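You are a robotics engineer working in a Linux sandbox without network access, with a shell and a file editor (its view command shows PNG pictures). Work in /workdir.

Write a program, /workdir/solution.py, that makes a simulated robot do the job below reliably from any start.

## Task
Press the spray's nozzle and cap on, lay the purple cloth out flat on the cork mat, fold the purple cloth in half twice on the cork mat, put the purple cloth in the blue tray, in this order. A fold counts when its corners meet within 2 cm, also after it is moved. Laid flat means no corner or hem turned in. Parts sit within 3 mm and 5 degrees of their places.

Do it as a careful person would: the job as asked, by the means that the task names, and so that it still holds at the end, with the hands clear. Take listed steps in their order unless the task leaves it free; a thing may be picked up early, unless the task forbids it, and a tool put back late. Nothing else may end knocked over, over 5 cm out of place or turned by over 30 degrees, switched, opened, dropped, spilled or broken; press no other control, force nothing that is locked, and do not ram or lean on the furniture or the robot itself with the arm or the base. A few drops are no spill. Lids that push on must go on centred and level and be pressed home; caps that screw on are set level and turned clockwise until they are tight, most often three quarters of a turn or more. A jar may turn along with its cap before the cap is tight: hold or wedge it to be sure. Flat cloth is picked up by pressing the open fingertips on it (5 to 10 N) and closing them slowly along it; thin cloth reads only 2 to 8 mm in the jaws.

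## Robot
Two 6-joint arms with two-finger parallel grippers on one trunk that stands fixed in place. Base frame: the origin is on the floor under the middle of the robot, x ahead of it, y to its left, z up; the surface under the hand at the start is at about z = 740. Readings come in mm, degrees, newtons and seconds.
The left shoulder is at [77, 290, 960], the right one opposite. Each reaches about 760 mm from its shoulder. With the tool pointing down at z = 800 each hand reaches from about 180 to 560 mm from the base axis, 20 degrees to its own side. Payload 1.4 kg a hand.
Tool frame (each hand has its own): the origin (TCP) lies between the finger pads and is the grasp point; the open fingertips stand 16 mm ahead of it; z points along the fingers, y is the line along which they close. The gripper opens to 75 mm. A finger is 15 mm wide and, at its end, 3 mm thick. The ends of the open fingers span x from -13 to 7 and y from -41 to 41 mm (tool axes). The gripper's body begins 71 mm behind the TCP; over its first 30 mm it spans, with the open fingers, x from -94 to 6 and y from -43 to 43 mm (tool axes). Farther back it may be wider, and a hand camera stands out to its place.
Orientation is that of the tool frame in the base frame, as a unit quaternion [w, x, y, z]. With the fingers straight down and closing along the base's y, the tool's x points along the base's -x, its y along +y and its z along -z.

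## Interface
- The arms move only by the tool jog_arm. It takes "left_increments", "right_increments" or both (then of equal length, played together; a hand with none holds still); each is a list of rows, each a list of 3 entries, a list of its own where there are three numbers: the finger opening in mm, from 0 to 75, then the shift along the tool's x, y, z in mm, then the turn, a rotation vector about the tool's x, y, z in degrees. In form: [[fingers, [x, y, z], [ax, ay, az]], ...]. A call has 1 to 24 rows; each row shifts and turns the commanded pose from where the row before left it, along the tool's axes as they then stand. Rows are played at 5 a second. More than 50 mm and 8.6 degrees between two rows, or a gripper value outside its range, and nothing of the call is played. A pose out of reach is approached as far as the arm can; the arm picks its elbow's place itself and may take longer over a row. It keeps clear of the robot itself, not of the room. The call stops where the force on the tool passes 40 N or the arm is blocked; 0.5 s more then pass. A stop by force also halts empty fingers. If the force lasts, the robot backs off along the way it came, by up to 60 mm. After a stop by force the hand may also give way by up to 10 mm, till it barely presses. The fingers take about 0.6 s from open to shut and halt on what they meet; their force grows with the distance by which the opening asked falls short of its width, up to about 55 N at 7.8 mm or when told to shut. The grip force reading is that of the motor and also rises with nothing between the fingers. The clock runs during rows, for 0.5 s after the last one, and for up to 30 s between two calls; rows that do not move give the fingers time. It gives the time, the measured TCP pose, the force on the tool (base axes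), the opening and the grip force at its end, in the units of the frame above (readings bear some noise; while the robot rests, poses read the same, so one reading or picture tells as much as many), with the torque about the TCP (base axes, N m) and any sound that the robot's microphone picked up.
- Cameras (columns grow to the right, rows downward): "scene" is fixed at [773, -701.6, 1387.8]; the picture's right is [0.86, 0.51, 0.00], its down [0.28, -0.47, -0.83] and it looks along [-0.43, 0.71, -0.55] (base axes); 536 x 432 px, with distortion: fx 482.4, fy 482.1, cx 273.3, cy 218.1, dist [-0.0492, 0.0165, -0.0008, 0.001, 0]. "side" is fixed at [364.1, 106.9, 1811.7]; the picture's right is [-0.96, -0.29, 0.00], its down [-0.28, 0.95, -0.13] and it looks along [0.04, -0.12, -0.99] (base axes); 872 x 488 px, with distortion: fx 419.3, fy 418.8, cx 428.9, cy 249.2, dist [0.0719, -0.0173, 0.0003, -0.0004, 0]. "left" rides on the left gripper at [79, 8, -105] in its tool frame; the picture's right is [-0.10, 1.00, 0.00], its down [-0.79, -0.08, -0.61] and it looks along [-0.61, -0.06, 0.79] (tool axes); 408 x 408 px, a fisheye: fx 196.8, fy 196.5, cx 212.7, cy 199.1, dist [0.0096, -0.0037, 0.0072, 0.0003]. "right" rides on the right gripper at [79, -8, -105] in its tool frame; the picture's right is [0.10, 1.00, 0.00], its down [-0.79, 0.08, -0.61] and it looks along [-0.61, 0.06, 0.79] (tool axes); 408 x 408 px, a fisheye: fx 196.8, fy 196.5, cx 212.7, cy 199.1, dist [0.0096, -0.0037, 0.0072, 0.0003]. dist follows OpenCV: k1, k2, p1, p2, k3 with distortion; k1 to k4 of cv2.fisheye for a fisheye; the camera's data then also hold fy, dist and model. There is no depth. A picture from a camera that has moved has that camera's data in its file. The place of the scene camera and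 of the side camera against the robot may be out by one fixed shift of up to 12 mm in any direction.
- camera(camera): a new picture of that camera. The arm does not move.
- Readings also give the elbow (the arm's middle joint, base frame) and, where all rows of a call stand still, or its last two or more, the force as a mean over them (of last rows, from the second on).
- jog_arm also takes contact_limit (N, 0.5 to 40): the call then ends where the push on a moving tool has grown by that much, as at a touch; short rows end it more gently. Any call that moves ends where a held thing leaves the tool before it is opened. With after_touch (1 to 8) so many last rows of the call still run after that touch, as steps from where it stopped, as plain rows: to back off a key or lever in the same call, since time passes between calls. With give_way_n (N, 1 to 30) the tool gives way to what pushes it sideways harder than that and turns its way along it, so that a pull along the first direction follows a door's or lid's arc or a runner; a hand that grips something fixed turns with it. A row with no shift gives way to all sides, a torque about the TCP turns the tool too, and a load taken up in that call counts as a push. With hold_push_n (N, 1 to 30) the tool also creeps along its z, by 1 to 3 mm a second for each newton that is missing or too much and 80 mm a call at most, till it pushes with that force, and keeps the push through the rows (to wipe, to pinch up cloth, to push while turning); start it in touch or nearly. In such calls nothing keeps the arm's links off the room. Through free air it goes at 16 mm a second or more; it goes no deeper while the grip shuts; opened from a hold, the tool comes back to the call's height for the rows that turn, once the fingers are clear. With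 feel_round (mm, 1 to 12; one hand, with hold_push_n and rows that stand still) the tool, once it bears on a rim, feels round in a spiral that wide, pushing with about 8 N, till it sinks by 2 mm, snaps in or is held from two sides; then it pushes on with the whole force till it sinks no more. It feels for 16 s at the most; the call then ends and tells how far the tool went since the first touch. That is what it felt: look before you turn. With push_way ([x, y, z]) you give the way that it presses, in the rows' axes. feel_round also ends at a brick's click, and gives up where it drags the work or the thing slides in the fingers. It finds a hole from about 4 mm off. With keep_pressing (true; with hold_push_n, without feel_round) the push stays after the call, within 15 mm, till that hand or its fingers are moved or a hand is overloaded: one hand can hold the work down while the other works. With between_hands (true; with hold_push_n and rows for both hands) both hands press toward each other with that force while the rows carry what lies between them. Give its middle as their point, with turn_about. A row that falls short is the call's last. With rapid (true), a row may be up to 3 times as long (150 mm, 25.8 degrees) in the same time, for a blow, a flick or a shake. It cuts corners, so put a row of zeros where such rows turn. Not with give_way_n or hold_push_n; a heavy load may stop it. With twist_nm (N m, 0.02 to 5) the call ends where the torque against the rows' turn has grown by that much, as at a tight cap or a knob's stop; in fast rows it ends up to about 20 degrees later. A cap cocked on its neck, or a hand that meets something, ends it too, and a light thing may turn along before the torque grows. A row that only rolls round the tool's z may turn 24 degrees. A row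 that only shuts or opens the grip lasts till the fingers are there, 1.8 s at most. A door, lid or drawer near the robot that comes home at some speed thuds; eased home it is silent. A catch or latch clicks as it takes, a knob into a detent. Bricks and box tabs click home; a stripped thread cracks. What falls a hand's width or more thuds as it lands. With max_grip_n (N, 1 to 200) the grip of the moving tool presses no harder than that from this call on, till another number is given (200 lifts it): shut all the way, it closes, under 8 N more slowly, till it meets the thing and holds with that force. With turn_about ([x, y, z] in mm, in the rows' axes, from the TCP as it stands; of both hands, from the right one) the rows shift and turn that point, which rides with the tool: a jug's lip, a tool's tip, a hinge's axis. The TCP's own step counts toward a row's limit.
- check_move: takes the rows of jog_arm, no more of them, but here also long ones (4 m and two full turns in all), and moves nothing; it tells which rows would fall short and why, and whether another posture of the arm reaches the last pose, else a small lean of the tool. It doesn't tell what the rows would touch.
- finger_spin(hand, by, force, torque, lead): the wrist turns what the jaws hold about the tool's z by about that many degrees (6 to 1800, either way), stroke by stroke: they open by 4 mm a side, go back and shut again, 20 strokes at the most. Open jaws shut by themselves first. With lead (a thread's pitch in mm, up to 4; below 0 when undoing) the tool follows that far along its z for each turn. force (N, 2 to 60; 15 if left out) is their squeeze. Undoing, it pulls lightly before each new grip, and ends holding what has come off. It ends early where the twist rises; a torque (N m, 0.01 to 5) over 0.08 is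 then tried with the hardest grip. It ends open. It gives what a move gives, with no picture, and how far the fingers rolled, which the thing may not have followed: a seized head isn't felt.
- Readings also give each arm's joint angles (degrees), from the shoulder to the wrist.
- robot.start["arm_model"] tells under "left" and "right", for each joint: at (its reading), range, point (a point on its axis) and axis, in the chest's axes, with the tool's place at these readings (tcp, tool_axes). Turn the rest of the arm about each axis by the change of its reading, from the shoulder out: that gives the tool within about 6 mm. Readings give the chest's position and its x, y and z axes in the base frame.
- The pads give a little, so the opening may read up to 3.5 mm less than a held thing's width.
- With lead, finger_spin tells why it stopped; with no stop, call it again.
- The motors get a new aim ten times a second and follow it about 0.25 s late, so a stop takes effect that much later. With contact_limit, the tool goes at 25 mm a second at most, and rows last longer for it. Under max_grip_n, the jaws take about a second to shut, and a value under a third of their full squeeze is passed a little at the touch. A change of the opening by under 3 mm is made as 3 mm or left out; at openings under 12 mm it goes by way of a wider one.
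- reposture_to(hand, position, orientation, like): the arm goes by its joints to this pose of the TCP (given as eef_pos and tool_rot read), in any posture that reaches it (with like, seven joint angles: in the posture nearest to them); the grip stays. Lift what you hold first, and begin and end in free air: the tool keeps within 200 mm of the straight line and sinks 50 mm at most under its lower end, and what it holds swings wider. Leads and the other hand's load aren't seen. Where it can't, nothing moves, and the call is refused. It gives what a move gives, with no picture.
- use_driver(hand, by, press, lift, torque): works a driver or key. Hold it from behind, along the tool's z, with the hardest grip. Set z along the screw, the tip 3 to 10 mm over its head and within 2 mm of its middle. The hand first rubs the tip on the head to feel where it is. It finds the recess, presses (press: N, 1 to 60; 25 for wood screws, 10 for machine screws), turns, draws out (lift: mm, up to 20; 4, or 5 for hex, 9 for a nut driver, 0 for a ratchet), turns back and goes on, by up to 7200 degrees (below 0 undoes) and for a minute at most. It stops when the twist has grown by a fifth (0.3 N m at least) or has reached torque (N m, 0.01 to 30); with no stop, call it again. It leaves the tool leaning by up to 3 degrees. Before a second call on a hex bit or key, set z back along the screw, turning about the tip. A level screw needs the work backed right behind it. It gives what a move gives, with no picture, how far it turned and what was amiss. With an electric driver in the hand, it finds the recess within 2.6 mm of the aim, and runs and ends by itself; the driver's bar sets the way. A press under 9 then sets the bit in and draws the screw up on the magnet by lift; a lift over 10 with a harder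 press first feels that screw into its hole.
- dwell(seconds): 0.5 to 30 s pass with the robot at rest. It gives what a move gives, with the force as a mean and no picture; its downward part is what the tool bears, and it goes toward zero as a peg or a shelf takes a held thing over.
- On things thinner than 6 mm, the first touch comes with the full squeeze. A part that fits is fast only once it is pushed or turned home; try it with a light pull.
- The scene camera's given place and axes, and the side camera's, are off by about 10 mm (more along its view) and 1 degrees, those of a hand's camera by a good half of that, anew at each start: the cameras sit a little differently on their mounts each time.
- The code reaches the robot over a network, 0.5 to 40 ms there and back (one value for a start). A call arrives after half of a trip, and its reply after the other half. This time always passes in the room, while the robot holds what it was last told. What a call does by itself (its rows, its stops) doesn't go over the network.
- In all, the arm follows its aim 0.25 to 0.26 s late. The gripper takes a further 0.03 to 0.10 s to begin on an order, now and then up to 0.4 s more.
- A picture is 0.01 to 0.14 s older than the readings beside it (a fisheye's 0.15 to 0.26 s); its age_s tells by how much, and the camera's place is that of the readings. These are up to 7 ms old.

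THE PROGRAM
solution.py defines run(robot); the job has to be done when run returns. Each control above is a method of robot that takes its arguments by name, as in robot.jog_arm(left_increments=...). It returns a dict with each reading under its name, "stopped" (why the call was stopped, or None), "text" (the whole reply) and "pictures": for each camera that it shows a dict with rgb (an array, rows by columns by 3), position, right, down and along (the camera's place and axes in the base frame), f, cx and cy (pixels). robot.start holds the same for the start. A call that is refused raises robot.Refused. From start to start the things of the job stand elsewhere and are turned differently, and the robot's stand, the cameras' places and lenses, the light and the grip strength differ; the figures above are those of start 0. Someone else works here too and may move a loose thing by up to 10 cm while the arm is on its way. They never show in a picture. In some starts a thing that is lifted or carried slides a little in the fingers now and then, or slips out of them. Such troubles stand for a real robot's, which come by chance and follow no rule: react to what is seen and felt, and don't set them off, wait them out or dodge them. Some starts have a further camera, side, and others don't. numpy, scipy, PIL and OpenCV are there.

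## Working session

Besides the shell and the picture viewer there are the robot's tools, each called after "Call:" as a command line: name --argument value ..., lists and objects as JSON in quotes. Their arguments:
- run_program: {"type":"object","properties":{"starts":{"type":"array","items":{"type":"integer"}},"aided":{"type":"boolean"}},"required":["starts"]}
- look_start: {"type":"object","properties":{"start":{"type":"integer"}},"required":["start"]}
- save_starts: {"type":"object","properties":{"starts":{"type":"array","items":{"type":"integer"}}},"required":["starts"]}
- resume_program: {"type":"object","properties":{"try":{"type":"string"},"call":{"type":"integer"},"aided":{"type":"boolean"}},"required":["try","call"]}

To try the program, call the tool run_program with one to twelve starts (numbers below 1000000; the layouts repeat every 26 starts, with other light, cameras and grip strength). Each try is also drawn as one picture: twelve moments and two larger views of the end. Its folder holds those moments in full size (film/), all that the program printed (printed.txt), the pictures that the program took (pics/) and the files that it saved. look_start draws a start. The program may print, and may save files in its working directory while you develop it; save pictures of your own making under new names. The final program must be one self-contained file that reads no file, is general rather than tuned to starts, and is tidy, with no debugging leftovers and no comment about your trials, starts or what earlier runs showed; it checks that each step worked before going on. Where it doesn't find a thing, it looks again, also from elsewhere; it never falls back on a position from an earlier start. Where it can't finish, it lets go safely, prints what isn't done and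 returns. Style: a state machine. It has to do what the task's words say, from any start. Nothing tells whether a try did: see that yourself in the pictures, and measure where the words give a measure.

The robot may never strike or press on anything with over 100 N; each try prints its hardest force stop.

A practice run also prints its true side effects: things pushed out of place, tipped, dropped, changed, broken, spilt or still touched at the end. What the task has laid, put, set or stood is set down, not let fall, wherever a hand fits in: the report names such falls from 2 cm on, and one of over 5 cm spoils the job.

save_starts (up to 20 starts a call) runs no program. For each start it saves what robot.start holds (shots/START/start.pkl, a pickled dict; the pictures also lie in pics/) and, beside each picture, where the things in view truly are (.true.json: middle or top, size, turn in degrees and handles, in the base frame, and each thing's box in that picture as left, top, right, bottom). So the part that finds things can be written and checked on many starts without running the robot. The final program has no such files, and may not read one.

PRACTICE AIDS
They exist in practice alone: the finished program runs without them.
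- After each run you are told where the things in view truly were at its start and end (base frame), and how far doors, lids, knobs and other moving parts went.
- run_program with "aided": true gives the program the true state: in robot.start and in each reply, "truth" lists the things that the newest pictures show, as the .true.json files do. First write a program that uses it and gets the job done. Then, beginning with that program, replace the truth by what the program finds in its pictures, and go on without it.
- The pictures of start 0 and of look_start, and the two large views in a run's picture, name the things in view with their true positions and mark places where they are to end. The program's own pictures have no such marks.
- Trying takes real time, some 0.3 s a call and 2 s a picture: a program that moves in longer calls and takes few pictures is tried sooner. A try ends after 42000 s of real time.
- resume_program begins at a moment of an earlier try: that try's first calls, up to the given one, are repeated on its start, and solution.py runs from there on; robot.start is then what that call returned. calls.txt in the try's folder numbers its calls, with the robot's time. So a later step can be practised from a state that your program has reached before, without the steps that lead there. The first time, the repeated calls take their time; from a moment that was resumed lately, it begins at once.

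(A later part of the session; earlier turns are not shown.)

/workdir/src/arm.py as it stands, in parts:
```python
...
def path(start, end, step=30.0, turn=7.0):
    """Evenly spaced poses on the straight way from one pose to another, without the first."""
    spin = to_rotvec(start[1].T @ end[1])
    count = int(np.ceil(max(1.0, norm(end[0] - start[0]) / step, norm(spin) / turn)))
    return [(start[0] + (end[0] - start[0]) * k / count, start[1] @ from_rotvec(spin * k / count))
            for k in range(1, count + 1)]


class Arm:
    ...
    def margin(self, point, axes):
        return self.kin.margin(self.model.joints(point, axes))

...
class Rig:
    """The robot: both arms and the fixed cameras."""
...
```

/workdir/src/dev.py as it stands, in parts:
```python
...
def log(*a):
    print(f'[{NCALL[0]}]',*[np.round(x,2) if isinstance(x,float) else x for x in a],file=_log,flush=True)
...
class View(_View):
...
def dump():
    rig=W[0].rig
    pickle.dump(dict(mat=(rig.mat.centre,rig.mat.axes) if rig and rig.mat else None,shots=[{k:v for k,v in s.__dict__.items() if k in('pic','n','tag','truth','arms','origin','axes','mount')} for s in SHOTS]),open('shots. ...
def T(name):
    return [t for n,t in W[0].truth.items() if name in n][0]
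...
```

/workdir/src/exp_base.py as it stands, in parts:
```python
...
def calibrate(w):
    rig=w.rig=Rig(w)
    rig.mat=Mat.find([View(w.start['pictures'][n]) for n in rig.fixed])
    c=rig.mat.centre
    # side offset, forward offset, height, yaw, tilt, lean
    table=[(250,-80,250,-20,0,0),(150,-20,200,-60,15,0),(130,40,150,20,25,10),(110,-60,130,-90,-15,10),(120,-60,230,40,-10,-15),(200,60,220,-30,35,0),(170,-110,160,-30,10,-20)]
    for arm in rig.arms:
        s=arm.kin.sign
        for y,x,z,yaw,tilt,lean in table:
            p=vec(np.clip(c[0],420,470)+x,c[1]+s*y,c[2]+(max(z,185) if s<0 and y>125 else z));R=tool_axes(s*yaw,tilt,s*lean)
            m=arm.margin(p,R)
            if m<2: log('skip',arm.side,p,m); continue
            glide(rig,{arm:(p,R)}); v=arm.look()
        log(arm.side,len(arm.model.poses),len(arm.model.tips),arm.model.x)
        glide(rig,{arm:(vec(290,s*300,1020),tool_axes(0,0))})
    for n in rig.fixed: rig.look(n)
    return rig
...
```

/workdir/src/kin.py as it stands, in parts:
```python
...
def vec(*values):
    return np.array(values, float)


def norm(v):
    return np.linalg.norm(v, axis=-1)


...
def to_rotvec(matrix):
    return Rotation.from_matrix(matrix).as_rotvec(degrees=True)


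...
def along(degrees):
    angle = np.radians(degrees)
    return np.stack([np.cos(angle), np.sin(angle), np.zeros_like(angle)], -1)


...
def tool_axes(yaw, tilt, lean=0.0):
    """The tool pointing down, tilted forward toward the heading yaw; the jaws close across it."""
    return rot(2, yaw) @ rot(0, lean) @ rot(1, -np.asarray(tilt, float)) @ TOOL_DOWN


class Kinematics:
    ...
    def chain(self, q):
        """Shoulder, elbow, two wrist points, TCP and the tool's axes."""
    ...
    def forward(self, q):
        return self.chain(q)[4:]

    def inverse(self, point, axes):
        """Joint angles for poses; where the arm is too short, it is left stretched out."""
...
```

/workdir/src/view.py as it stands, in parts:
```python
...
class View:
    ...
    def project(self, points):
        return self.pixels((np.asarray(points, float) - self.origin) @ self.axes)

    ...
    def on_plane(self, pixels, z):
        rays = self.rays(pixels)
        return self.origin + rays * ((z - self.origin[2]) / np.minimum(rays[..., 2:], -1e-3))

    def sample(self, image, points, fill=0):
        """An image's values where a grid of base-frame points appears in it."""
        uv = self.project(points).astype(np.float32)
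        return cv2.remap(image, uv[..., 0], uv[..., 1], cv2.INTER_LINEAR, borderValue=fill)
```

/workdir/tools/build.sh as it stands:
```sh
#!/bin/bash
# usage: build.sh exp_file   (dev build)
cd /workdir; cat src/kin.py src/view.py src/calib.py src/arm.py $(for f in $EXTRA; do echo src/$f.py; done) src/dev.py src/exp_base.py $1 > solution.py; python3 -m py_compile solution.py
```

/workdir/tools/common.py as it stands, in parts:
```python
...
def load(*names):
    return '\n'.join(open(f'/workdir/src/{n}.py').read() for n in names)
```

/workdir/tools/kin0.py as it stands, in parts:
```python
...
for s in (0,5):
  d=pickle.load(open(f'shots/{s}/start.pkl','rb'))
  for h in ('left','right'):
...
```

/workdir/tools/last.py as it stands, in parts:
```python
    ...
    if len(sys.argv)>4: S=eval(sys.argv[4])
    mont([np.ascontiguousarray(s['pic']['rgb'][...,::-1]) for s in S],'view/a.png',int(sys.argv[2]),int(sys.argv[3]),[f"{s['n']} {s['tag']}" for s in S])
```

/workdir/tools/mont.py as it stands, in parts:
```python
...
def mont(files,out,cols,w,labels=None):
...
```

```bash
cd /workdir && cat /tmp/e.py; cat runs/009_start0/dev.txt | tail -40; cat view/summ.txt | head -60; ls runs/009_start0 runs/009_start0/film
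```

```text
def experiment(w,rig,extra):
    L,R=rig.arms; c=rig.mat.centre; t0=time.time()
    glide(rig,{R:(vec(290,-300,1020),tool_axes(0,0))})
    carry(rig,{L:[c+vec(0,-170,370)]}); L.play([None]*5)
    carry(rig,{L:[c+vec(0,-130,300),c+vec(0,0,170),c+vec(0,150,30),c+vec(0,180,10)]},step=20)
    release(rig,[L]); survey(rig); snap(rig,'scene'); log(time.time()-t0)
    checkpoint('kite')
[153]    cloth 0.42 top 775.0 [[397, -15, 745], [446, 166, 763], [376, -27, 772], [432, -74, 744]]
[153] area 0.57
[154]    cloth 0.42 top 775.0 [[397, -15, 745], [446, 166, 763], [376, -27, 772], [432, -74, 744]]
[154] 35.86
[155] CHECKPOINT kite t 185.8 call 155
== 0 ['scene', 'right', 'left', 'side'] [309.4, 124.9, 998.0] [270.6, -447.6, 996.5] [0.0, -0.1, 960.1] scene [ 773.  -701.6 1387.8] (432, 536) (408, 408)
    screen spray bottle [486.0, -245.0, 797.0] [42.0, 42.0, 113.0] -74.0 0
    black spray nozzle [389.0, -268.0, 748.0] [14.0, 14.0, 16.0] 77.0 0
    teal spray cap [341.0, -250.0, 753.0] [26.0, 26.0, 36.0] 71.0 90
    purple cloth [371.0, 322.0, 759.0] 801.0 0.24 [[451.0, 321.0, 743.0], [423.0, 248.0, 741.0], [302.0, 335.0, 741.0], [381.0, 419.0, 741.0]]
    cork mat [438.0, -20.0, 743.0] [370.0, 350.0] -90.0 None
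    blue tray [633.0, 310.0, 744.0] [212.0, 212.0] -90.0 None
    others: [('new display', [391.0, -406.0, 755.0])] 11
== 1 ['scene', 'right', 'left', 'side'] [305.6, 134.4, 998.4] [248.7, -469.5, 1018.5] [-0.1, -0.0, 960.0] scene [ 761.7 -589.1 1614. ] (432, 536) (408, 408)
    screen spray bottle [488.0, -296.0, 797.0] [42.0, 42.0, 113.0] 156.0 0
    black spray nozzle [517.0, -355.0, 748.0] [14.0, 14.0, 16.0] 59.0 0
    teal spray cap [403.0, -334.0, 753.0] [26.0, 26.0, 36.0] -171.0 90
    purple cloth [458.0, 277.0, 761.0] 801.0 0.3 [[535.0, 284.0, 752.0], [497.0, 222.0, 741.0], [389.0, 252.0, 741.0], [397.0, 376.0, 741.0]]
    cork mat [538.0, -70.0, 743.0] [370.0, 350.0] -90.0 None
    blue tray [733.0, 260.0, 744.0] [212.0, 212.0] -90.0 None
    others: [('new display', [491.0, -456.0, 755.0])] 10
== 2 ['scene', 'right', 'left', 'side'] [299.2, 151.7, 997.9] [268.9, -448.3, 1025.4] [0.0, -0.1, 960.1] scene [ 720.5 -547.7 1547.8] (432, 536) (408, 408)
    screen spray bottle [296.0, -282.0, 797.0] [42.0, 42.0, 113.0] -51.0 0
    black spray nozzle [410.0, -270.0, 748.0] [14.0, 14.0, 16.0] 41.0 0
    teal spray cap [606.0, -227.0, 753.0] [26.0, 26.0, 36.0] -101.0 90
    purple cloth [356.0, 263.0, 757.0] 798.0 0.32 [[438.0, 274.0, 742.0], [401.0, 203.0, 741.0], [280.0, 263.0, 741.0], [301.0, 387.0, 741.0]]
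    cork mat [388.0, -20.0, 743.0] [370.0, 350.0] -90.0 None
    blue tray [583.0, 310.0, 755.0] [220.0, 220.0, 30.0] -90.0 0
    others: [('new display', [341.0, -406.0, 755.0])] 12
== 3 ['scene', 'right', 'left', 'side'] [259.8, 84.3, 998.1] [259.5, -464.0, 998.2] [0.1, -0.0, 959.9] scene [ 867.5 -652.3 1473.6] (432, 536) (408, 408)
    screen spray bottle [352.0, -407.0, 797.0] [42.0, 42.0, 113.0] -98.0 0
    black spray nozzle [435.0, -234.0, 748.0] [14.0, 14.0, 16.0] -66.0 0
    teal spray cap [425.0, -281.0, 753.0] [26.0, 26.0, 36.0] -25.0 90
    purple cloth [435.0, 336.0, 760.0] 798.0 0.24 [[512.0, 374.0, 743.0], [502.0, 288.0, 742.0], [373.0, 289.0, 741.0], [401.0, 379.0, 793.0]]
    cork mat [488.0, -20.0, 743.0] [370.0, 350.0] -90.0 None
    blue tray [683.0, 310.0, 744.0] [212.0, 212.0] -90.0 None
    others: [('new display', [441.0, -406.0, 755.0])] 10
== 4 ['scene', 'right', 'left', 'side'] [306.0, 133.4, 998.3] [311.9, -124.7, 998.2] [-0.1, 0.1, 960.0] scene [ 631.1 -649.9 1434.8] (432, 536) (408, 408)
    screen spray bottle [515.0, -283.0, 797.0] [42.0, 42.0, 113.0] 98.0 0
    black spray nozzle [438.0, -335.0, 748.0] [14.0, 14.0, 16.0] 107.0 0
    teal spray cap [590.0, -305.0, 753.0] [26.0, 26.0, 36.0] -175.0 90
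    purple cloth [493.0, 298.0, 759.0] 798.0 0.26 [[562.0, 332.0, 746.0], [539.0, 253.0, 741.0], [437.0, 276.0, 741.0], [420.0, 395.0, 741.0]]
    cork mat [538.0, -70.0, 743.0] [370.0, 350.0] -90.0 None
    blue tray [733.0, 260.0, 744.0] [212.0, 212.0] -90.0 None
    others: [] 6
== 5 ['scene', 'right', 'left', 'side'] [287.4, 170.7, 997.8] [311.9, -115.8, 998.7] [0.0, -0.1, 960.2] scene [ 462.8 -684.5 1505. ] (432, 536) (408, 408)
    screen spray bottle [431.0, -272.0, 797.0] [42.0, 42.0, 113.0] 127.0 0
    black spray nozzle [368.0, -245.0, 748.0] [14.0, 14.0, 16.0] -67.0 0
    teal spray cap [328.0, -317.0, 753.0] [26.0, 26.0, 36.0] 93.0 90
    purple cloth [437.0, 316.0, 762.0] 799.0 0.26 [[512.0, 361.0, 742.0], [512.0, 274.0, 741.0], [378.0, 270.0, 741.0], [401.0, 403.0, 741.0]]
    cork mat [488.0, -20.0, 743.0] [370.0, 350.0] -90.0 None
    blue tray [683.0, 310.0, 744.0] [212.0, 212.0] -90.0 None
    others: [('new display', [441.0, -406.0, 755.0])] 7
== 6 ['scene', 'right', 'left', 'side'] [264.8, 75.1, 1020.7] [250.8, -473.7, 997.4] [0.0, 0.0, 960.1] scene [ 673.6 -659.2 1534. ] (432, 536) (408, 408)
    screen spray bottle [599.0, -309.0, 797.0] [42.0, 42.0, 113.0] 13.0 0
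    black spray nozzle [357.0, -319.0, 748.0] [14.0, 14.0, 16.0] -60.0 0
    teal spray cap [430.0, -328.0, 753.0] [26.0, 26.0, 36.0] -111.0 90
    purple cloth [398.0, 292.0, 759.0] 798.0 0.28 [[478.0, 321.0, 741.0], [451.0, 239.0, 742.0], [314.0, 256.0, 741.0], [339.0, 386.0, 741.0]]
    cork mat [438.0, -70.0, 743.0] [370.0, 350.0] -90.0 None
    blue tray [633.0, 260.0, 744.0] [212.0, 212.0] -90.0 None
    others: [('new display', [391.0, -456.0, 755.0])] 10
== 7 ['scene', 'right', 'left', 'side'] [299.4, 148.2, 997.9] [269.2, -452.7, 1021.7] [0.1, -0.0, 960.2] scene [ 605.5 -673.2 1508.7] (432, 536) (408, 408)
    screen spray bottle [505.0, -296.0, 797.0] [42.0, 42.0, 113.0] -22.0 0
    black spray nozzle [681.0, -186.0, 748.0] [14.0, 14.0, 16.0] -71.0 0
    teal spray cap [388.0, -263.0, 753.0] [26.0, 26.0, 36.0] 121.0 90
runs/009_start0:
calls.txt
ck_185.8.pkl
dev.txt
film
film.png
pics
printed.txt
shots.pkl
solution.py
top_0153.png

runs/009_start0/film:
00_140s.png
01_140s.png
02_153s.png
03_153s.png
04_164s.png
05_164s.png
06_177s.png
07_177s.png
08_185s.png
09_185s.png
10_186s.png
11_186s.png
```

View /workdir/start0/pics/000_scene.png

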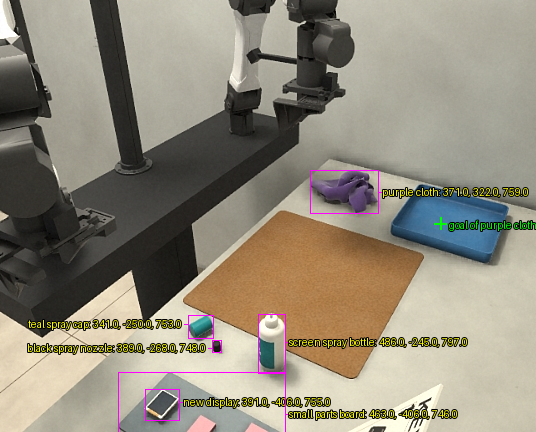

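View /workdir/view/t.png

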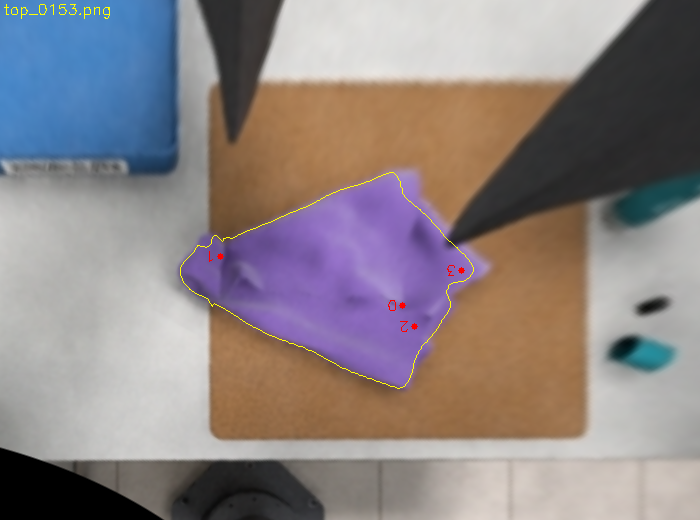

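```bash
cd /workdir && cat tools/common.py tools/mont.py; ls shots/0 shots/0/pics; cat shots/0/pics/*left.true.json | head -60
```

```text
import sys,pickle,json,glob,os
os.chdir('/workdir'); sys.path.insert(0,'/workdir/tools')
from mont import mont
def load(*names):
    return '\n'.join(open(f'/workdir/src/{n}.py').read() for n in names)
import sys,cv2,numpy as np
def mont(files,out,cols,w,labels=None):
    ims=[]
    for i,f in enumerate(files):
        im=cv2.imread(f) if isinstance(f,str) else f
        if im is None: im=np.zeros((10,10,3),np.uint8)
        h=int(round(im.shape[0]*w/im.shape[1]))
        im=cv2.resize(im,(w,h),interpolation=cv2.INTER_AREA if w<im.shape[1] else cv2.INTER_CUBIC)
        lab=labels[i] if labels else (f.split('/')[-1] if isinstance(f,str) else str(i))
        cv2.putText(im,str(lab),(3,14),0,0.5,(0,255,255),1)
        ims.append(im)
    H=max(i.shape[0] for i in ims)
    ims=[np.pad(i,((0,H-i.shape[0]),(0,0),(0,0))) for i in ims]
    while len(ims)%cols: ims.append(np.zeros_like(ims[0]))
    cv2.imwrite(out,np.vstack([np.hstack(ims[i:i+cols]) for i in range(0,len(ims),cols)]))
if __name__=='__main__':
    mont(sys.argv[4:],sys.argv[1],int(sys.argv[2]),int(sys.argv[3]))
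shots/0:
pics
start.pkl

shots/0/pics:
000_left.json
000_left.png
000_left.true.json
000_right.json
000_right.png
000_right.true.json
000_scene.json
000_scene.png
000_scene.true.json
000_side.json
000_side.png
000_side.true.json
{"time_s": 0.0, "things": [{"name": "screen spray bottle", "centre": [486.0, -245.0, 797.0], "size": [42.0, 42.0, 113.0], "yaw": -74.0, "tilt": 0, "foot_top_z": [740.0, 853.0], "box": [59, 189, 88, 225]}, {"name": "black spray nozzle", "centre": [389.0, -268.0, 748.0], "size": [14.0, 14.0, 16.0], "yaw": 77.0, "tilt": 0, "foot_top_z": [740.0, 756.0], "box": [57, 163, 65, 171]}, {"name": "teal spray cap", "centre": [341.0, -250.0, 753.0], "size": [26.0, 26.0, 36.0], "yaw": 71.0, "tilt": 90, "foot_top_z": [740.0, 766.0], "box": [48, 141, 67, 159]}, {"name": "purple cloth", "centre": [371.0, 322.0, 759.0], "corners": [[265.0, 312.0, 750.0], [336.0, 253.0, 767.0], [451.0, 321.0, 743.0], [381.0, 419.0, 741.0]], "top_z": 801.0, "own_corners": [[451.0, 321.0, 743.0], [423.0, 248.0, 741.0], [302.0, 335.0, 741.0], [381.0, 419.0, 741.0]], "lies_open": 0.24, "box": [263, 88, 345, 177]}, {"name": "cork mat", "top": [438.0, -20.0, 743.0], "size": [370.0, 350.0], "yaw": -90.0}, {"name": "blue tray", "top": [633.0, 310.0, 744.0], "size": [212.0, 212.0], "yaw": -90.0}, {"name": "new display", "centre": [391.0, -406.0, 755.0], "size": [40.0, 33.0, 4.0], "yaw": -90.0, "tilt": 0, "foot_top_z": [753.0, 757.0], "box": [23, 168, 37, 180]}, {"name": "cracked display", "centre": [458.0, -557.0, 775.0], "size": [40.0, 33.0, 4.0], "yaw": -90.0, "tilt": 0, "foot_top_z": [773.0, 777.0], "box": [8, 195, 15, 202]}, {"name": "blue keypad cover", "centre": [458.0, -583.0, 777.0], "size": [112.0, 47.0, 7.0], "yaw": -90.0, "tilt": 0, "foot_top_z": [773.0, 780.0], "box": [-2, 192,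 19, 205]}, {"name": "small parts board", "centre": [463.0, -406.0, 746.0], "size": [116.0, 220.0, 13.0], "yaw": -90.0, "tilt": 0, "foot_top_z": [740.0, 753.0], "box": [16, 153, 65, 219]}, {"name": "red scrap tray", "centre": [463.0, -751.0, 752.0], "size": [95.0, 120.0, 24.0], "yaw": -90.0, "tilt": 0, "foot_top_z": [740.0, 764.0], "box": [-15, 181, 8, 212]}]}
```

```bash
cd /workdir && cat > /tmp/heaps.py <<'E'
import sys; sys.path.insert(0,'/workdir/tools')
from common import *
exec(load('kin','view','calib'))
ims=[]
for s in range(24):
    st=pickle.load(open(f'shots/{s}/start.pkl','rb'))
    t=[x for x in json.load(open(f'shots/{s}/pics/000_left.true.json'))['things'] if 'cloth' in x['name']]
    if not t: continue
    t=t[0]
    p=st['pictures']['left'];v=View(p)
    c=np.array(t['centre'])
    x,y=np.meshgrid(np.arange(-130,130.),np.arange(-130,130.),indexing='ij')
    P=np.dstack([c[0]-x,c[1]-y,np.full(x.shape,750.)])
    im=v.sample(np.ascontiguousarray(p['rgb'][...,::-1]),P)
    im=np.clip(im.astype(float)*1.3,0,255).astype(np.uint8)
    for k,q in enumerate(t['own_corners']):
        w=v.on_plane(v.project(np.array(q)),750.)
        u=(int(c[1]-w[1]+130),int(c[0]-w[0]+130)); cv2.circle(im,u,3,(0,0,255),-1); cv2.putText(im,f'{k}:{int(q[2]-740)}',(u[0]+4,u[1]),0,.4,(0,255,0),1)
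    ims.append(im)
mont(ims,'view/a.png',6,260)
E
python3 /tmp/heaps.py
```

```text
(no output)
```

View /workdir/view/a.png

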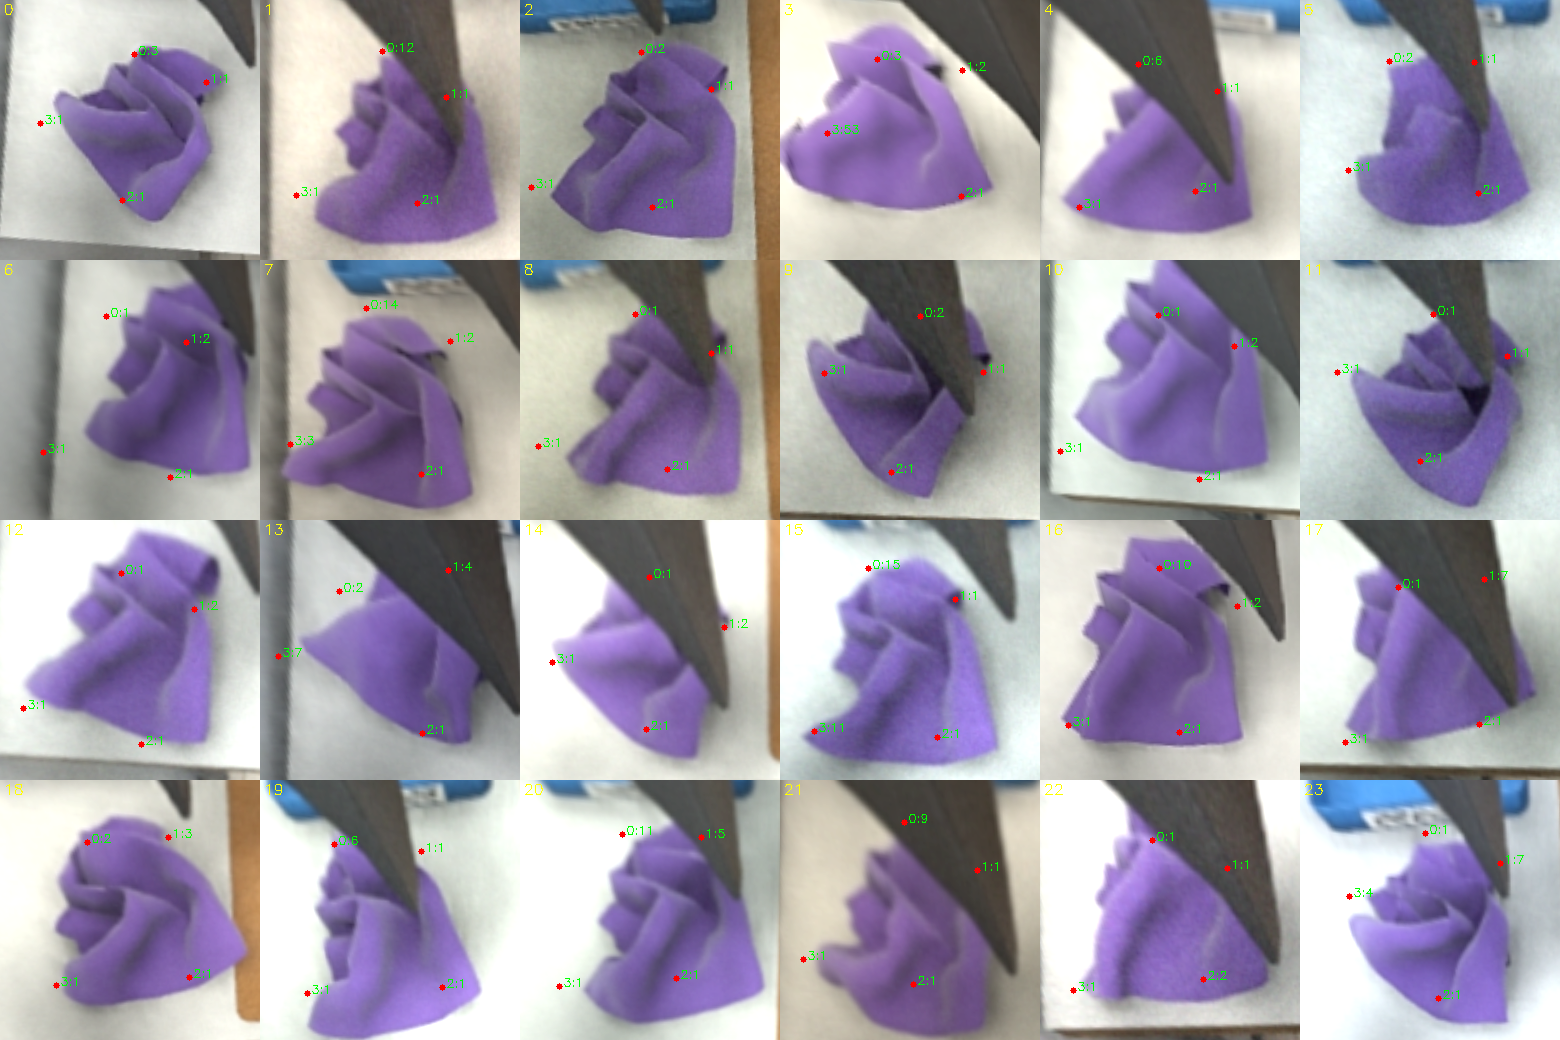

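```bash
cd /workdir && cat runs/009_start0/calls.txt | tail -16; cat runs/009_start0/dev.txt; cat runs/008_start0/dev.txt | tail -12; python3 tools/mont.py view/a.png 3 520 runs/009_start0/film/00* runs/009_start0/film/02* runs/009_start0/film/04* runs/009_start0/film/06* runs/009_start0/film/10* $(ls runs/009_start0/pics/*scene.png | tail -1)
```

```text
140 164.6 s camera
141 165.4 s jog_arm
142 168.1 s jog_arm
143 170.5 s jog_arm
144 172.0 s jog_arm
145 177.4 s jog_arm
146 178.5 s jog_arm
147 179.7 s jog_arm
148 181.0 s jog_arm
149 183.0 s jog_arm
150 183.7 s jog_arm
151 183.8 s camera
152 184.6 s jog_arm
153 184.7 s camera
154 185.0 s camera
155 185.8 s jog_arm
[153]    cloth 0.42 top 775.0 [[397, -15, 745], [446, 166, 763], [376, -27, 772], [432, -74, 744]]
[153] area 0.57
[154]    cloth 0.42 top 775.0 [[397, -15, 745], [446, 166, 763], [376, -27, 772], [432, -74, 744]]
[154] 35.86
[155] CHECKPOINT kite t 185.8 call 155
[126] STOP jog_arm stopped in row 7 (left hand): the force on the tool changed by as much as was asked; the commanded pose now lies on the row's line, as far along as the tool got
[127] pinch left z 740.0 739.31 w 2.7 F [-0.8 -0.3  6.7]
[131]    cloth 0.25 top 823.0 [[456, 327, 741], [433, 265, 776], [305, 342, 741], [384, 426, 741]]
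[131] 2.7 34.28
[133]    cloth 0.19 top 1013.0 [[454, 150, 777], [450, 195, 981], [432, 180, 765], [355, 359, 741]]
[137]    cloth 0.16 top 1160.0 [[418, 13, 921], [449, 42, 1138], [433, 44, 907], [403, 135, 816]]
[137] 2.7 [-1.   1.4 -2. ] 51.61
[140]    cloth 0.16 top 1160.0 [[420, 31, 919], [449, 42, 1138], [429, 48, 907], [411, 126, 813]]
[141] CHECKPOINT hang t 165.4 call 141
```

View /workdir/view/a.png

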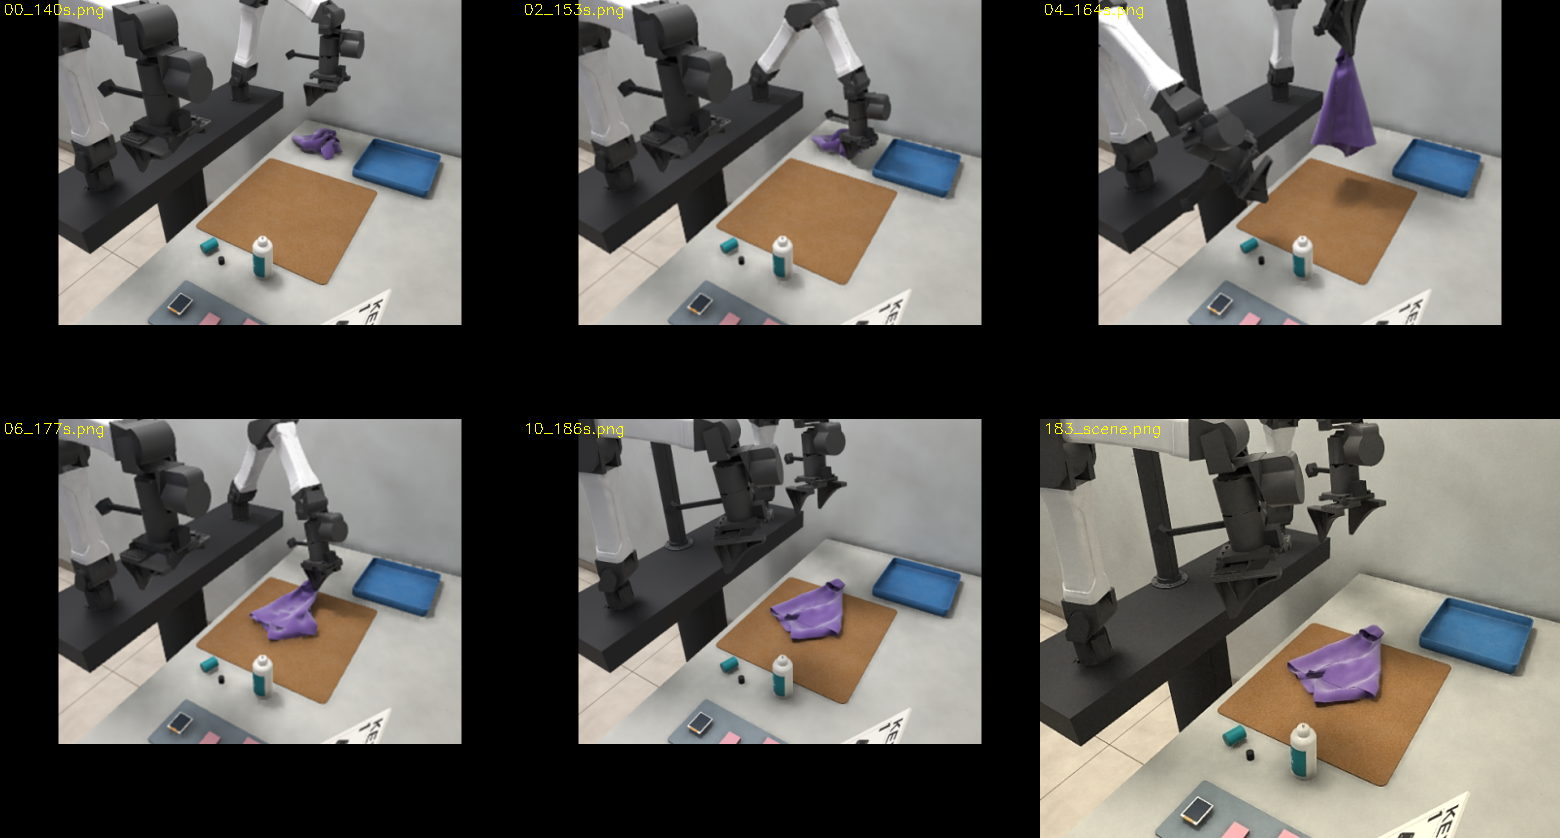

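```bash
cd /workdir && cat > /tmp/e.py <<'E'
def experiment(w,rig,extra):
    rig=w.rig=Rig(w); L,R=rig.arms
    rng=np.random.default_rng(1); out=[]
    for trial in range(160):
        while True:
            c=vec(rng.uniform(330,520),rng.uniform(-100,100),rng.uniform(860,900)); d=along(rng.uniform(20,160))
            A=[tool_axes(rng.uniform(-120,60),rng.uniform(-10,40)),tool_axes(rng.uniform(-60,120),rng.uniform(-10,40))]
            gaps=np.linspace(300,20,15)
            Q=[a.kin.inverse(c+s*d*gaps[:,None]/2,A[i]) for i,(a,s) in enumerate(((L,1),(R,-1)))]
            if min(a.kin.margin(q).min() for a,q in zip((L,R),Q))>2: break
        rows={}
        for i,(a,s) in enumerate(((L,1),(R,-1))):
            p,M=a.kin.forward(a.q); r=[]
            for g in gaps:
                p2=c+s*d*g/2
                r.append([30.0,(M.T@(p2-p)).tolist(),to_rotvec(M.T@A[i]).tolist()]); p,M=p2,A[i]
            rows[a.side+'_increments']=r
        try: t=w.r.check_move(**rows)
        except w.Refused as e: t={'text':'REF '+str(e)}
        out.append((Q,t))
        if trial<4: log(t)
    pickle.dump((out,[a.kin.__dict__ for a in rig.arms]),open('probe.pkl','wb'))
E
EXTRA="clothsee" tools/build.sh /tmp/e.py
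```

```text
(no output)
```

Call:
run_program --starts '[0]' --aided true

```text
start 0: the program ran to its end; ended at 6 s after 160 calls; force stops 0; side effects: none; picture: runs/010_start0/film.png
truly, at the start (base frame, mm): screen spray bottle middle [486.0, -245.0, 797.0], turned -74.0 degrees; black spray nozzle middle [389.0, -268.0, 748.0], turned 77.0 degrees; teal spray cap middle [341.0, -250.0, 753.0], turned 71.0 degrees; purple cloth middle [371.0, 322.0, 759.0], its own corners [[451.0, 321.0, 743.0], [423.0, 248.0, 741.0], [302.0, 335.0, 741.0], [381.0, 419.0, 741.0]], 24% lying open; cork mat top [438.0, -20.0, 743.0], turned -90.0 degrees; blue tray top [633.0, 310.0, 744.0], turned -90.0 degrees; new display middle [391.0, -406.0, 755.0], turned -90.0 degrees; cracked display middle [458.0, -557.0, 775.0], turned -90.0 degrees; blue keypad cover middle [458.0, -583.0, 777.0], turned -90.0 degrees; small parts board middle [463.0, -406.0, 746.0], turned -90.0 degrees; red scrap tray middle [463.0, -751.0, 752.0], turned -90.0 degrees
truly, at the end (base frame, mm): screen spray bottle middle [486.0, -245.0, 797.0], turned -74.0 degrees; black spray nozzle middle [389.0, -268.0, 748.0], turned 77.0 degrees; teal spray cap middle [341.0, -250.0, 753.0], turned 71.0 degrees; purple cloth middle [371.0, 322.0, 759.0], its own corners [[451.0, 321.0, 743.0], [423.0, 248.0, 741.0], [302.0, 335.0, 741.0], [381.0, 419.0, 741.0]], 24% lying open; cork mat top [438.0, -20.0, 743.0], turned -90.0 degrees; blue tray top [633.0, 310.0, 744.0], turned -90.0 degrees; new display middle [391.0, -406.0, 755.0], turned -90.0 degrees; cracked display middle [458.0, -557.0, 775.0], turned -90.0 degrees; blue keypad cover middle [458.0, -583.0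, 777.0], turned -90.0 degrees; small parts board middle [463.0, -406.0, 746.0], turned -90.0 degrees; red scrap tray middle [463.0, -751.0, 752.0], turned -90.0 degrees
```

```bash
cd /workdir && ls runs | tail -2; cut -c1-1500 runs/010_start0/dev.txt
```

```text
009_start0
010_start0
[0] {'stopped': None, 'text': 'every row is in reach', 'every row is in reach': '', 'truth': [{'name': 'screen spray bottle', 'centre': [486.0, -245.0, 797.0], 'size': [42.0, 42.0, 113.0], 'yaw': -74.0, 'tilt': 0, 'foot_top_z': [740.0, 853.0]}, {'name': 'black spray nozzle', 'centre': [389.0, -268.0, 748.0], 'size': [14.0, 14.0, 16.0], 'yaw': 77.0, 'tilt': 0, 'foot_top_z': [740.0, 756.0]}, {'name': 'teal spray cap', 'centre': [341.0, -250.0, 753.0], 'size': [26.0, 26.0, 36.0], 'yaw': 71.0, 'tilt': 90, 'foot_top_z': [740.0, 766.0]}, {'name': 'purple cloth', 'centre': [371.0, 322.0, 759.0], 'corners': [[265.0, 312.0, 750.0], [336.0, 253.0, 767.0], [451.0, 321.0, 743.0], [381.0, 419.0, 741.0]], 'top_z': 801.0, 'own_corners': [[451.0, 321.0, 743.0], [423.0, 248.0, 741.0], [302.0, 335.0, 741.0], [381.0, 419.0, 741.0]], 'lies_open': 0.24}, {'name': 'cork mat', 'top': [438.0, -20.0, 743.0], 'size': [370.0, 350.0], 'yaw': -90.0}, {'name': 'blue tray', 'top': [633.0, 310.0, 744.0], 'size': [212.0, 212.0], 'yaw': -90.0}, {'name': 'new display', 'centre': [391.0, -406.0, 755.0], 'size': [40.0, 33.0, 4.0], 'yaw': -90.0, 'tilt': 0, 'foot_top_z': [753.0, 757.0]}, {'name': 'cracked display', 'centre': [458.0, -557.0, 775.0], 'size': [40.0, 33.0, 4.0], 'yaw': -90.0, 'tilt': 0, 'foot_top_z': [773.0, 777.0]}, {'name': 'blue keypad cover', 'centre': [458.0, -583.0, 777.0], 'size': [112.0, 47.0, 7.0], 'yaw': -90.0, 'tilt': 0, 'foot_top_z': [773.0, 780.0]}, {'name': 'small parts board', 'centre':
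[0] {'stopped': None, 'text': 'right hand would fall short: row 15 (row 15: the arm would meet the other arm; short by 10.0 mm and 0.0 degrees; another posture of the arm reaches the last pose)', 'right hand would fall short': 'row 15 (row 15: the arm would meet the other arm; short by 10.0 mm and 0.0 degrees; another posture of the arm reaches the last pose)', 'truth': [{'name': 'screen spray bottle', 'centre': [486.0, -245.0, 797.0], 'size': [42.0, 42.0, 113.0], 'yaw': -74.0, 'tilt': 0, 'foot_top_z': [740.0, 853.0]}, {'name': 'black spray nozzle', 'centre': [389.0, -268.0, 748.0], 'size': [14.0, 14.0, 16.0], 'yaw': 77.0, 'tilt': 0, 'foot_top_z': [740.0, 756.0]}, {'name': 'teal spray cap', 'centre': [341.0, -250.0, 753.0], 'size': [26.0, 26.0, 36.0], 'yaw': 71.0, 'tilt': 90, 'foot_top_z': [740.0, 766.0]}, {'name': 'purple cloth', 'centre': [371.0, 322.0, 759.0], 'corners': [[265.0, 312.0, 750.0], [336.0, 253.0, 767.0], [451.0, 321.0, 743.0], [381.0, 419.0, 741.0]], 'top_z': 801.0, 'own_corners': [[451.0, 321.0, 743.0], [423.0, 248.0, 741.0], [302.0, 335.0, 741.0], [381.0, 419.0, 741.0]], 'lies_open': 0.24}, {'name': 'cork mat', 'top': [438.0, -20.0, 743.0], 'size': [370.0, 350.0], 'yaw': -90.0}, {'name': 'blue tray', 'top': [633.0, 310.0, 744.0], 'size': [212.0, 212.0], 'yaw': -90.0}, {'name': 'new display', 'centre': [391.0, -406.0, 755.0], 'size': [40.0, 33.0, 4.0], 'yaw': -90.0, 'tilt': 0, 'foot_top_z': [753.0, 757.0]}, {'name': 'cracked display', 'centre': [458.0, -557.0
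[0] {'stopped': None, 'text': 'every row is in reach', 'every row is in reach': '', 'truth': [{'name': 'screen spray bottle', 'centre': [486.0, -245.0, 797.0], 'size': [42.0, 42.0, 113.0], 'yaw': -74.0, 'tilt': 0, 'foot_top_z': [740.0, 853.0]}, {'name': 'black spray nozzle', 'centre': [389.0, -268.0, 748.0], 'size': [14.0, 14.0, 16.0], 'yaw': 77.0, 'tilt': 0, 'foot_top_z': [740.0, 756.0]}, {'name': 'teal spray cap', 'centre': [341.0, -250.0, 753.0], 'size': [26.0, 26.0, 36.0], 'yaw': 71.0, 'tilt': 90, 'foot_top_z': [740.0, 766.0]}, {'name': 'purple cloth', 'centre': [371.0, 322.0, 759.0], 'corners': [[265.0, 312.0, 750.0], [336.0, 253.0, 767.0], [451.0, 321.0, 743.0], [381.0, 419.0, 741.0]], 'top_z': 801.0, 'own_corners': [[451.0, 321.0, 743.0], [423.0, 248.0, 741.0], [302.0, 335.0, 741.0], [381.0, 419.0, 741.0]], 'lies_open': 0.24}, {'name': 'cork mat', 'top': [438.0, -20.0, 743.0], 'size': [370.0, 350.0], 'yaw': -90.0}, {'name': 'blue tray', 'top': [633.0, 310.0, 744.0], 'size': [212.0, 212.0], 'yaw': -90.0}, {'name': 'new display', 'centre': [391.0, -406.0, 755.0], 'size': [40.0, 33.0, 4.0], 'yaw': -90.0, 'tilt': 0, 'foot_top_z': [753.0, 757.0]}, {'name': 'cracked display', 'centre': [458.0, -557.0, 775.0], 'size': [40.0, 33.0, 4.0], 'yaw': -90.0, 'tilt': 0, 'foot_top_z': [773.0, 777.0]}, {'name': 'blue keypad cover', 'centre': [458.0, -583.0, 777.0], 'size': [112.0, 47.0, 7.0], 'yaw': -90.0, 'tilt': 0, 'foot_top_z': [773.0, 780.0]}, {'name': 'small parts board', 'centre':
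[0] {'stopped': None, 'text': 'every row is in reach', 'every row is in reach': '', 'truth': [{'name': 'screen spray bottle', 'centre': [486.0, -245.0, 797.0], 'size': [42.0, 42.0, 113.0], 'yaw': -74.0, 'tilt': 0, 'foot_top_z': [740.0, 853.0]}, {'name': 'black spray nozzle', 'centre': [389.0, -268.0, 748.0], 'size': [14.0, 14.0, 16.0], 'yaw': 77.0, 'tilt': 0, 'foot_top_z': [740.0, 756.0]}, {'name': 'teal spray cap', 'centre': [341.0, -250.0, 753.0], 'size': [26.0, 26.0, 36.0], 'yaw': 71.0, 'tilt': 90, 'foot_top_z': [740.0, 766.0]}, {'name': 'purple cloth', 'centre': [371.0, 322.0, 759.0], 'corners': [[265.0, 312.0, 750.0], [336.0, 253.0, 767.0], [451.0, 321.0, 743.0], [381.0, 419.0, 741.0]], 'top_z': 801.0, 'own_corners': [[451.0, 321.0, 743.0], [423.0, 248.0, 741.0], [302.0, 335.0, 741.0], [381.0, 419.0, 741.0]], 'lies_open': 0.24}, {'name': 'cork mat', 'top': [438.0, -20.0, 743.0], 'size': [370.0, 350.0], 'yaw': -90.0}, {'name': 'blue tray', 'top': [633.0, 310.0, 744.0], 'size': [212.0, 212.0], 'yaw': -90.0}, {'name': 'new display', 'centre': [391.0, -406.0, 755.0], 'size': [40.0, 33.0, 4.0], 'yaw': -90.0, 'tilt': 0, 'foot_top_z': [753.0, 757.0]}, {'name': 'cracked display', 'centre': [458.0, -557.0, 775.0], 'size': [40.0, 33.0, 4.0], 'yaw': -90.0, 'tilt': 0, 'foot_top_z': [773.0, 777.0]}, {'name': 'blue keypad cover', 'centre': [458.0, -583.0, 777.0], 'size': [112.0, 47.0, 7.0], 'yaw': -90.0, 'tilt': 0, 'foot_top_z': [773.0, 780.0]}, {'name': 'small parts board', 'centre':
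```

```bash
cd /workdir && cat > /tmp/p.py <<'E'
import sys; sys.path.insert(0,'/workdir/tools')
from common import *
import re,collections
exec(load('kin'))
np.set_printoptions(precision=0,suppress=True,linewidth=200)
out,kd=pickle.load(open('runs/010_start0/probe.pkl','rb'))
K=[]
for d in kd:
    k=object.__new__(Kinematics);k.__dict__.update(d);K.append(k)
HAND=np.array([[-3,18,3,10],[-3,-18,3,10],[-12,18,-22,16],[-12,-18,-22,16],[-28,18,-50,24],[-28,-18,-50,24],[-70,20,-86,28],[-70,-20,-86,28],[-20,20,-86,28],[-20,-20,-86,28],[-44,0,-125,42],[-44,0,-166,42],[30,0,-125,18],[79,0,-108,24]],float)
def sph(k,q):
    s,e,w,h,p,A=k.chain(q)
    P=p[...,None,:]+HAND[:,:3]@np.swapaxes(A,-1,-2)
    arm=np.stack([e+(w-e)*t for t in (0,.25,.5,.75,1)]+[(w+h)/2],-2)
    return np.concatenate([P,arm],-2),np.r_[HAND[:,3],[42]*6]
why=collections.Counter();hit=[];free=[]
for Q,t in out:
    (a,ra),(b,rb)=sph(K[0],Q[0]),sph(K[1],Q[1])
    D=norm(a[:,:,None]-b[:,None])-ra[:,None]-rb
    cl=D.reshape(15,-1).min(1)
    m=re.findall(r'row (\d+): ([^;]*);',t['text'])
    for x in m: why[x[1]]+=1
    m=[int(x[0]) for x in m if 'other' in x[1]]
    if m:
        i=min(m)-1; hit.append((int(cl[i]),i,np.unravel_index(D[i].argmin(),D[i].shape)))
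    else: free.append(int(cl.min()))
print(why);print([(a,b,int(c[0]),int(c[1])) for a,b,c in sorted(hit)]);print(sorted(free))
E
python3 /tmp/p.py
```

```text
Counter({'the arm would meet the other arm': 133})
[(-51, 11, 6, 6), (-46, 11, 7, 6), (-46, 14, 10, 6), (-39, 14, 7, 6), (-37, 12, 7, 6), (-36, 12, 7, 7), (-33, 12, 7, 6), (-32, 9, 7, 6), (-31, 8, 13, 10), (-31, 10, 7, 6), (-29, 14, 12, 10), (-28, 6, 7, 13), (-27, 11, 13, 8), (-21, 11, 13, 10), (-19, 9, 13, 8), (-19, 10, 5, 13), (-18, 9, 13, 6), (-18, 10, 6, 7), (-18, 10, 12, 6), (-18, 11, 7, 10), (-18, 11, 12, 13), (-17, 12, 9, 7), (-15, 10, 10, 6), (-14, 10, 9, 6), (-14, 10, 9, 13), (-14, 11, 7, 10), (-13, 8, 12, 13), (-12, 9, 7, 6), (-10, 10, 9, 13), (-9, 7, 6, 6), (-8, 10, 9, 6), (-5, 8, 7, 7), (-5, 9, 7, 6), (-4, 8, 6, 6), (-3, 8, 6, 6), (-2, 9, 9, 6), (-2, 11, 7, 8), (-1, 9, 10, 13), (-1, 10, 6, 8), (0, 9, 5, 13), (0, 9, 7, 7), (0, 10, 6, 8), (0, 10, 7, 6), (1, 11, 7, 12), (3, 7, 7, 6), (3, 8, 6, 8), (7, 8, 7, 8), (11, 8, 6, 13), (11, 8, 9, 7), (11, 8, 9, 7), (11, 9, 9, 6), (12, 8, 9, 6), (13, 7, 9, 6), (15, 7, 18, 17), (16, 9, 7, 6), (17, 8, 7, 8), (17, 9, 9, 6), (18, 5, 7, 7), (18, 5, 13, 7), (18, 9, 13, 8), (20, 7, 6, 6), (20, 8, 7, 6), (21, 6, 7, 13), (22, 9, 7, 8), (26, 6, 6, 6), (29, 9, 9, 7), (33, 5, 9, 13), (35, 6, 7, 6)]
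[-80, -77, -77, -76, -75, -73, -71, -68, -67, -67, -67, -66, -66, -65, -65, -65, -64, -64, -64, -64, -62, -62, -62, -61, -61, -61, -59, -58, -58, -58, -58, -57, -56, -55, -55, -55, -54, -53, -53, -52, -52, -52, -52, -51, -51, -51, -51, -50, -50, -50, -49, -49, -49, -49, -49, -49, -48, -48, -48, -48, -48, -47, -47, -46, -46, -46, -46, -46, -46, -46, -46, -45, -45, -44, -44, -44, -43, -43, -43, -43, -42, -42, -42, -42, -41, -41, -40, -38, -34, -31, -25, -23]
```

```bash
cd /workdir && cat >> /tmp/p.py <<'E'
print(collections.Counter(t['text'][:22] for Q,t in out))
q0=np.array([30.7,15.2,83.2,81.2,89.6,30.1]); a,ra=sph(K[0],q0)
hit=[];free=[]
for Q,t in out:
    b,rb=sph(K[1],Q[1]); D=norm(a[None,:,None]-b[:,None])-ra[:,None]-rb; cl=D.reshape(15,-1).min(1)
    m=[int(x[0]) for x in re.findall(r'row (\d+): ([^;]*);',t['text']) if 'other' in x[1]]
    if m:
        i=min(m)-1;u=np.unravel_index(D[i].argmin(),D[i].shape); hit.append((int(cl[i]),int(cl[max(i-1,0)]),int(u[0]),int(u[1])))
    else: free.append(int(cl.min()))
print(sorted(hit));print(sorted(free))
E
python3 /tmp/p.py | tail -3
```

```text
Counter({'every row is in reach': 92, 'left hand would fall s': 67, 'right hand would fall ': 1})
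[(-38, -29, 9, 19), (-10, -3, 9, 19), (-6, 2, 12, 18), (0, 8, 9, 11), (4, 14, 7, 11), (5, 15, 7, 19), (10, 12, 3, 7), (11, 14, 1, 6), (11, 20, 9, 19), (23, 30, 5, 13), (25, 34, 7, 19), (29, 38, 7, 19), (32, 42, 7, 19), (34, 42, 7, 19), (34, 43, 3, 13), (40, 49, 9, 19), (41, 50, 1, 6), (43, 50, 7, 19), (43, 51, 5, 6), (45, 55, 3, 13), (48, 56, 1, 7), (50, 58, 7, 19), (51, 61, 7, 19), (55, 64, 1, 13), (58, 67, 7, 11), (59, 65, 3, 6), (63, 72, 1, 13), (63, 73, 7, 19), (64, 72, 9, 19), (67, 76, 7, 11), (70, 79, 7, 19), (73, 81, 7, 11), (73, 83, 7, 19), (74, 84, 5, 6), (75, 85, 9, 18), (81, 88, 3, 6), (83, 93, 7, 19), (84, 94, 7, 19), (86, 96, 7, 19), (89, 99, 7, 18), (90, 97, 3, 13), (91, 101, 7, 11), (104, 110, 7, 11), (104, 111, 5, 6), (111, 120, 5, 6), (112, 121, 7, 7), (113, 120, 7, 6), (113, 122, 7, 6), (114, 124, 7, 19), (115, 124, 7, 19), (118, 127, 5, 6), (118, 127, 5, 7), (120, 129, 7, 19), (123, 129, 7, 6), (127, 134, 7, 7), (131, 139, 1, 13), (138, 148, 7, 11), (141, 149, 1, 13), (143, 150, 5, 6), (146, 156, 7, 19), (147, 153, 7, 19), (152, 160, 7, 6), (153, 156, 7, 6), (156, 166, 1, 13), (162, 171, 5, 6), (170, 176, 7, 18), (171, 180, 7, 19), (178, 188, 7, 18)]
[-35, -34, -32, -31, -31, -28, -28, -28, -28, -28, -19, -17, -16, -12, -11, -9, -4, 0, 0, 0, 0, 3, 4, 6, 8, 8, 13, 13, 14, 21, 24, 24, 24, 24, 28, 34, 36, 36, 38, 41, 43, 43, 43, 46, 47, 56, 56, 61, 65, 67, 69, 69, 70, 71, 71, 73, 74, 80, 80, 80, 80, 81, 81, 83, 84, 87, 88, 93, 93, 95, 96, 97, 108, 112, 114, 115, 119, 120, 123, 124, 126, 129, 130, 131, 135, 138, 139, 149, 150, 150, 151, 159]
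```

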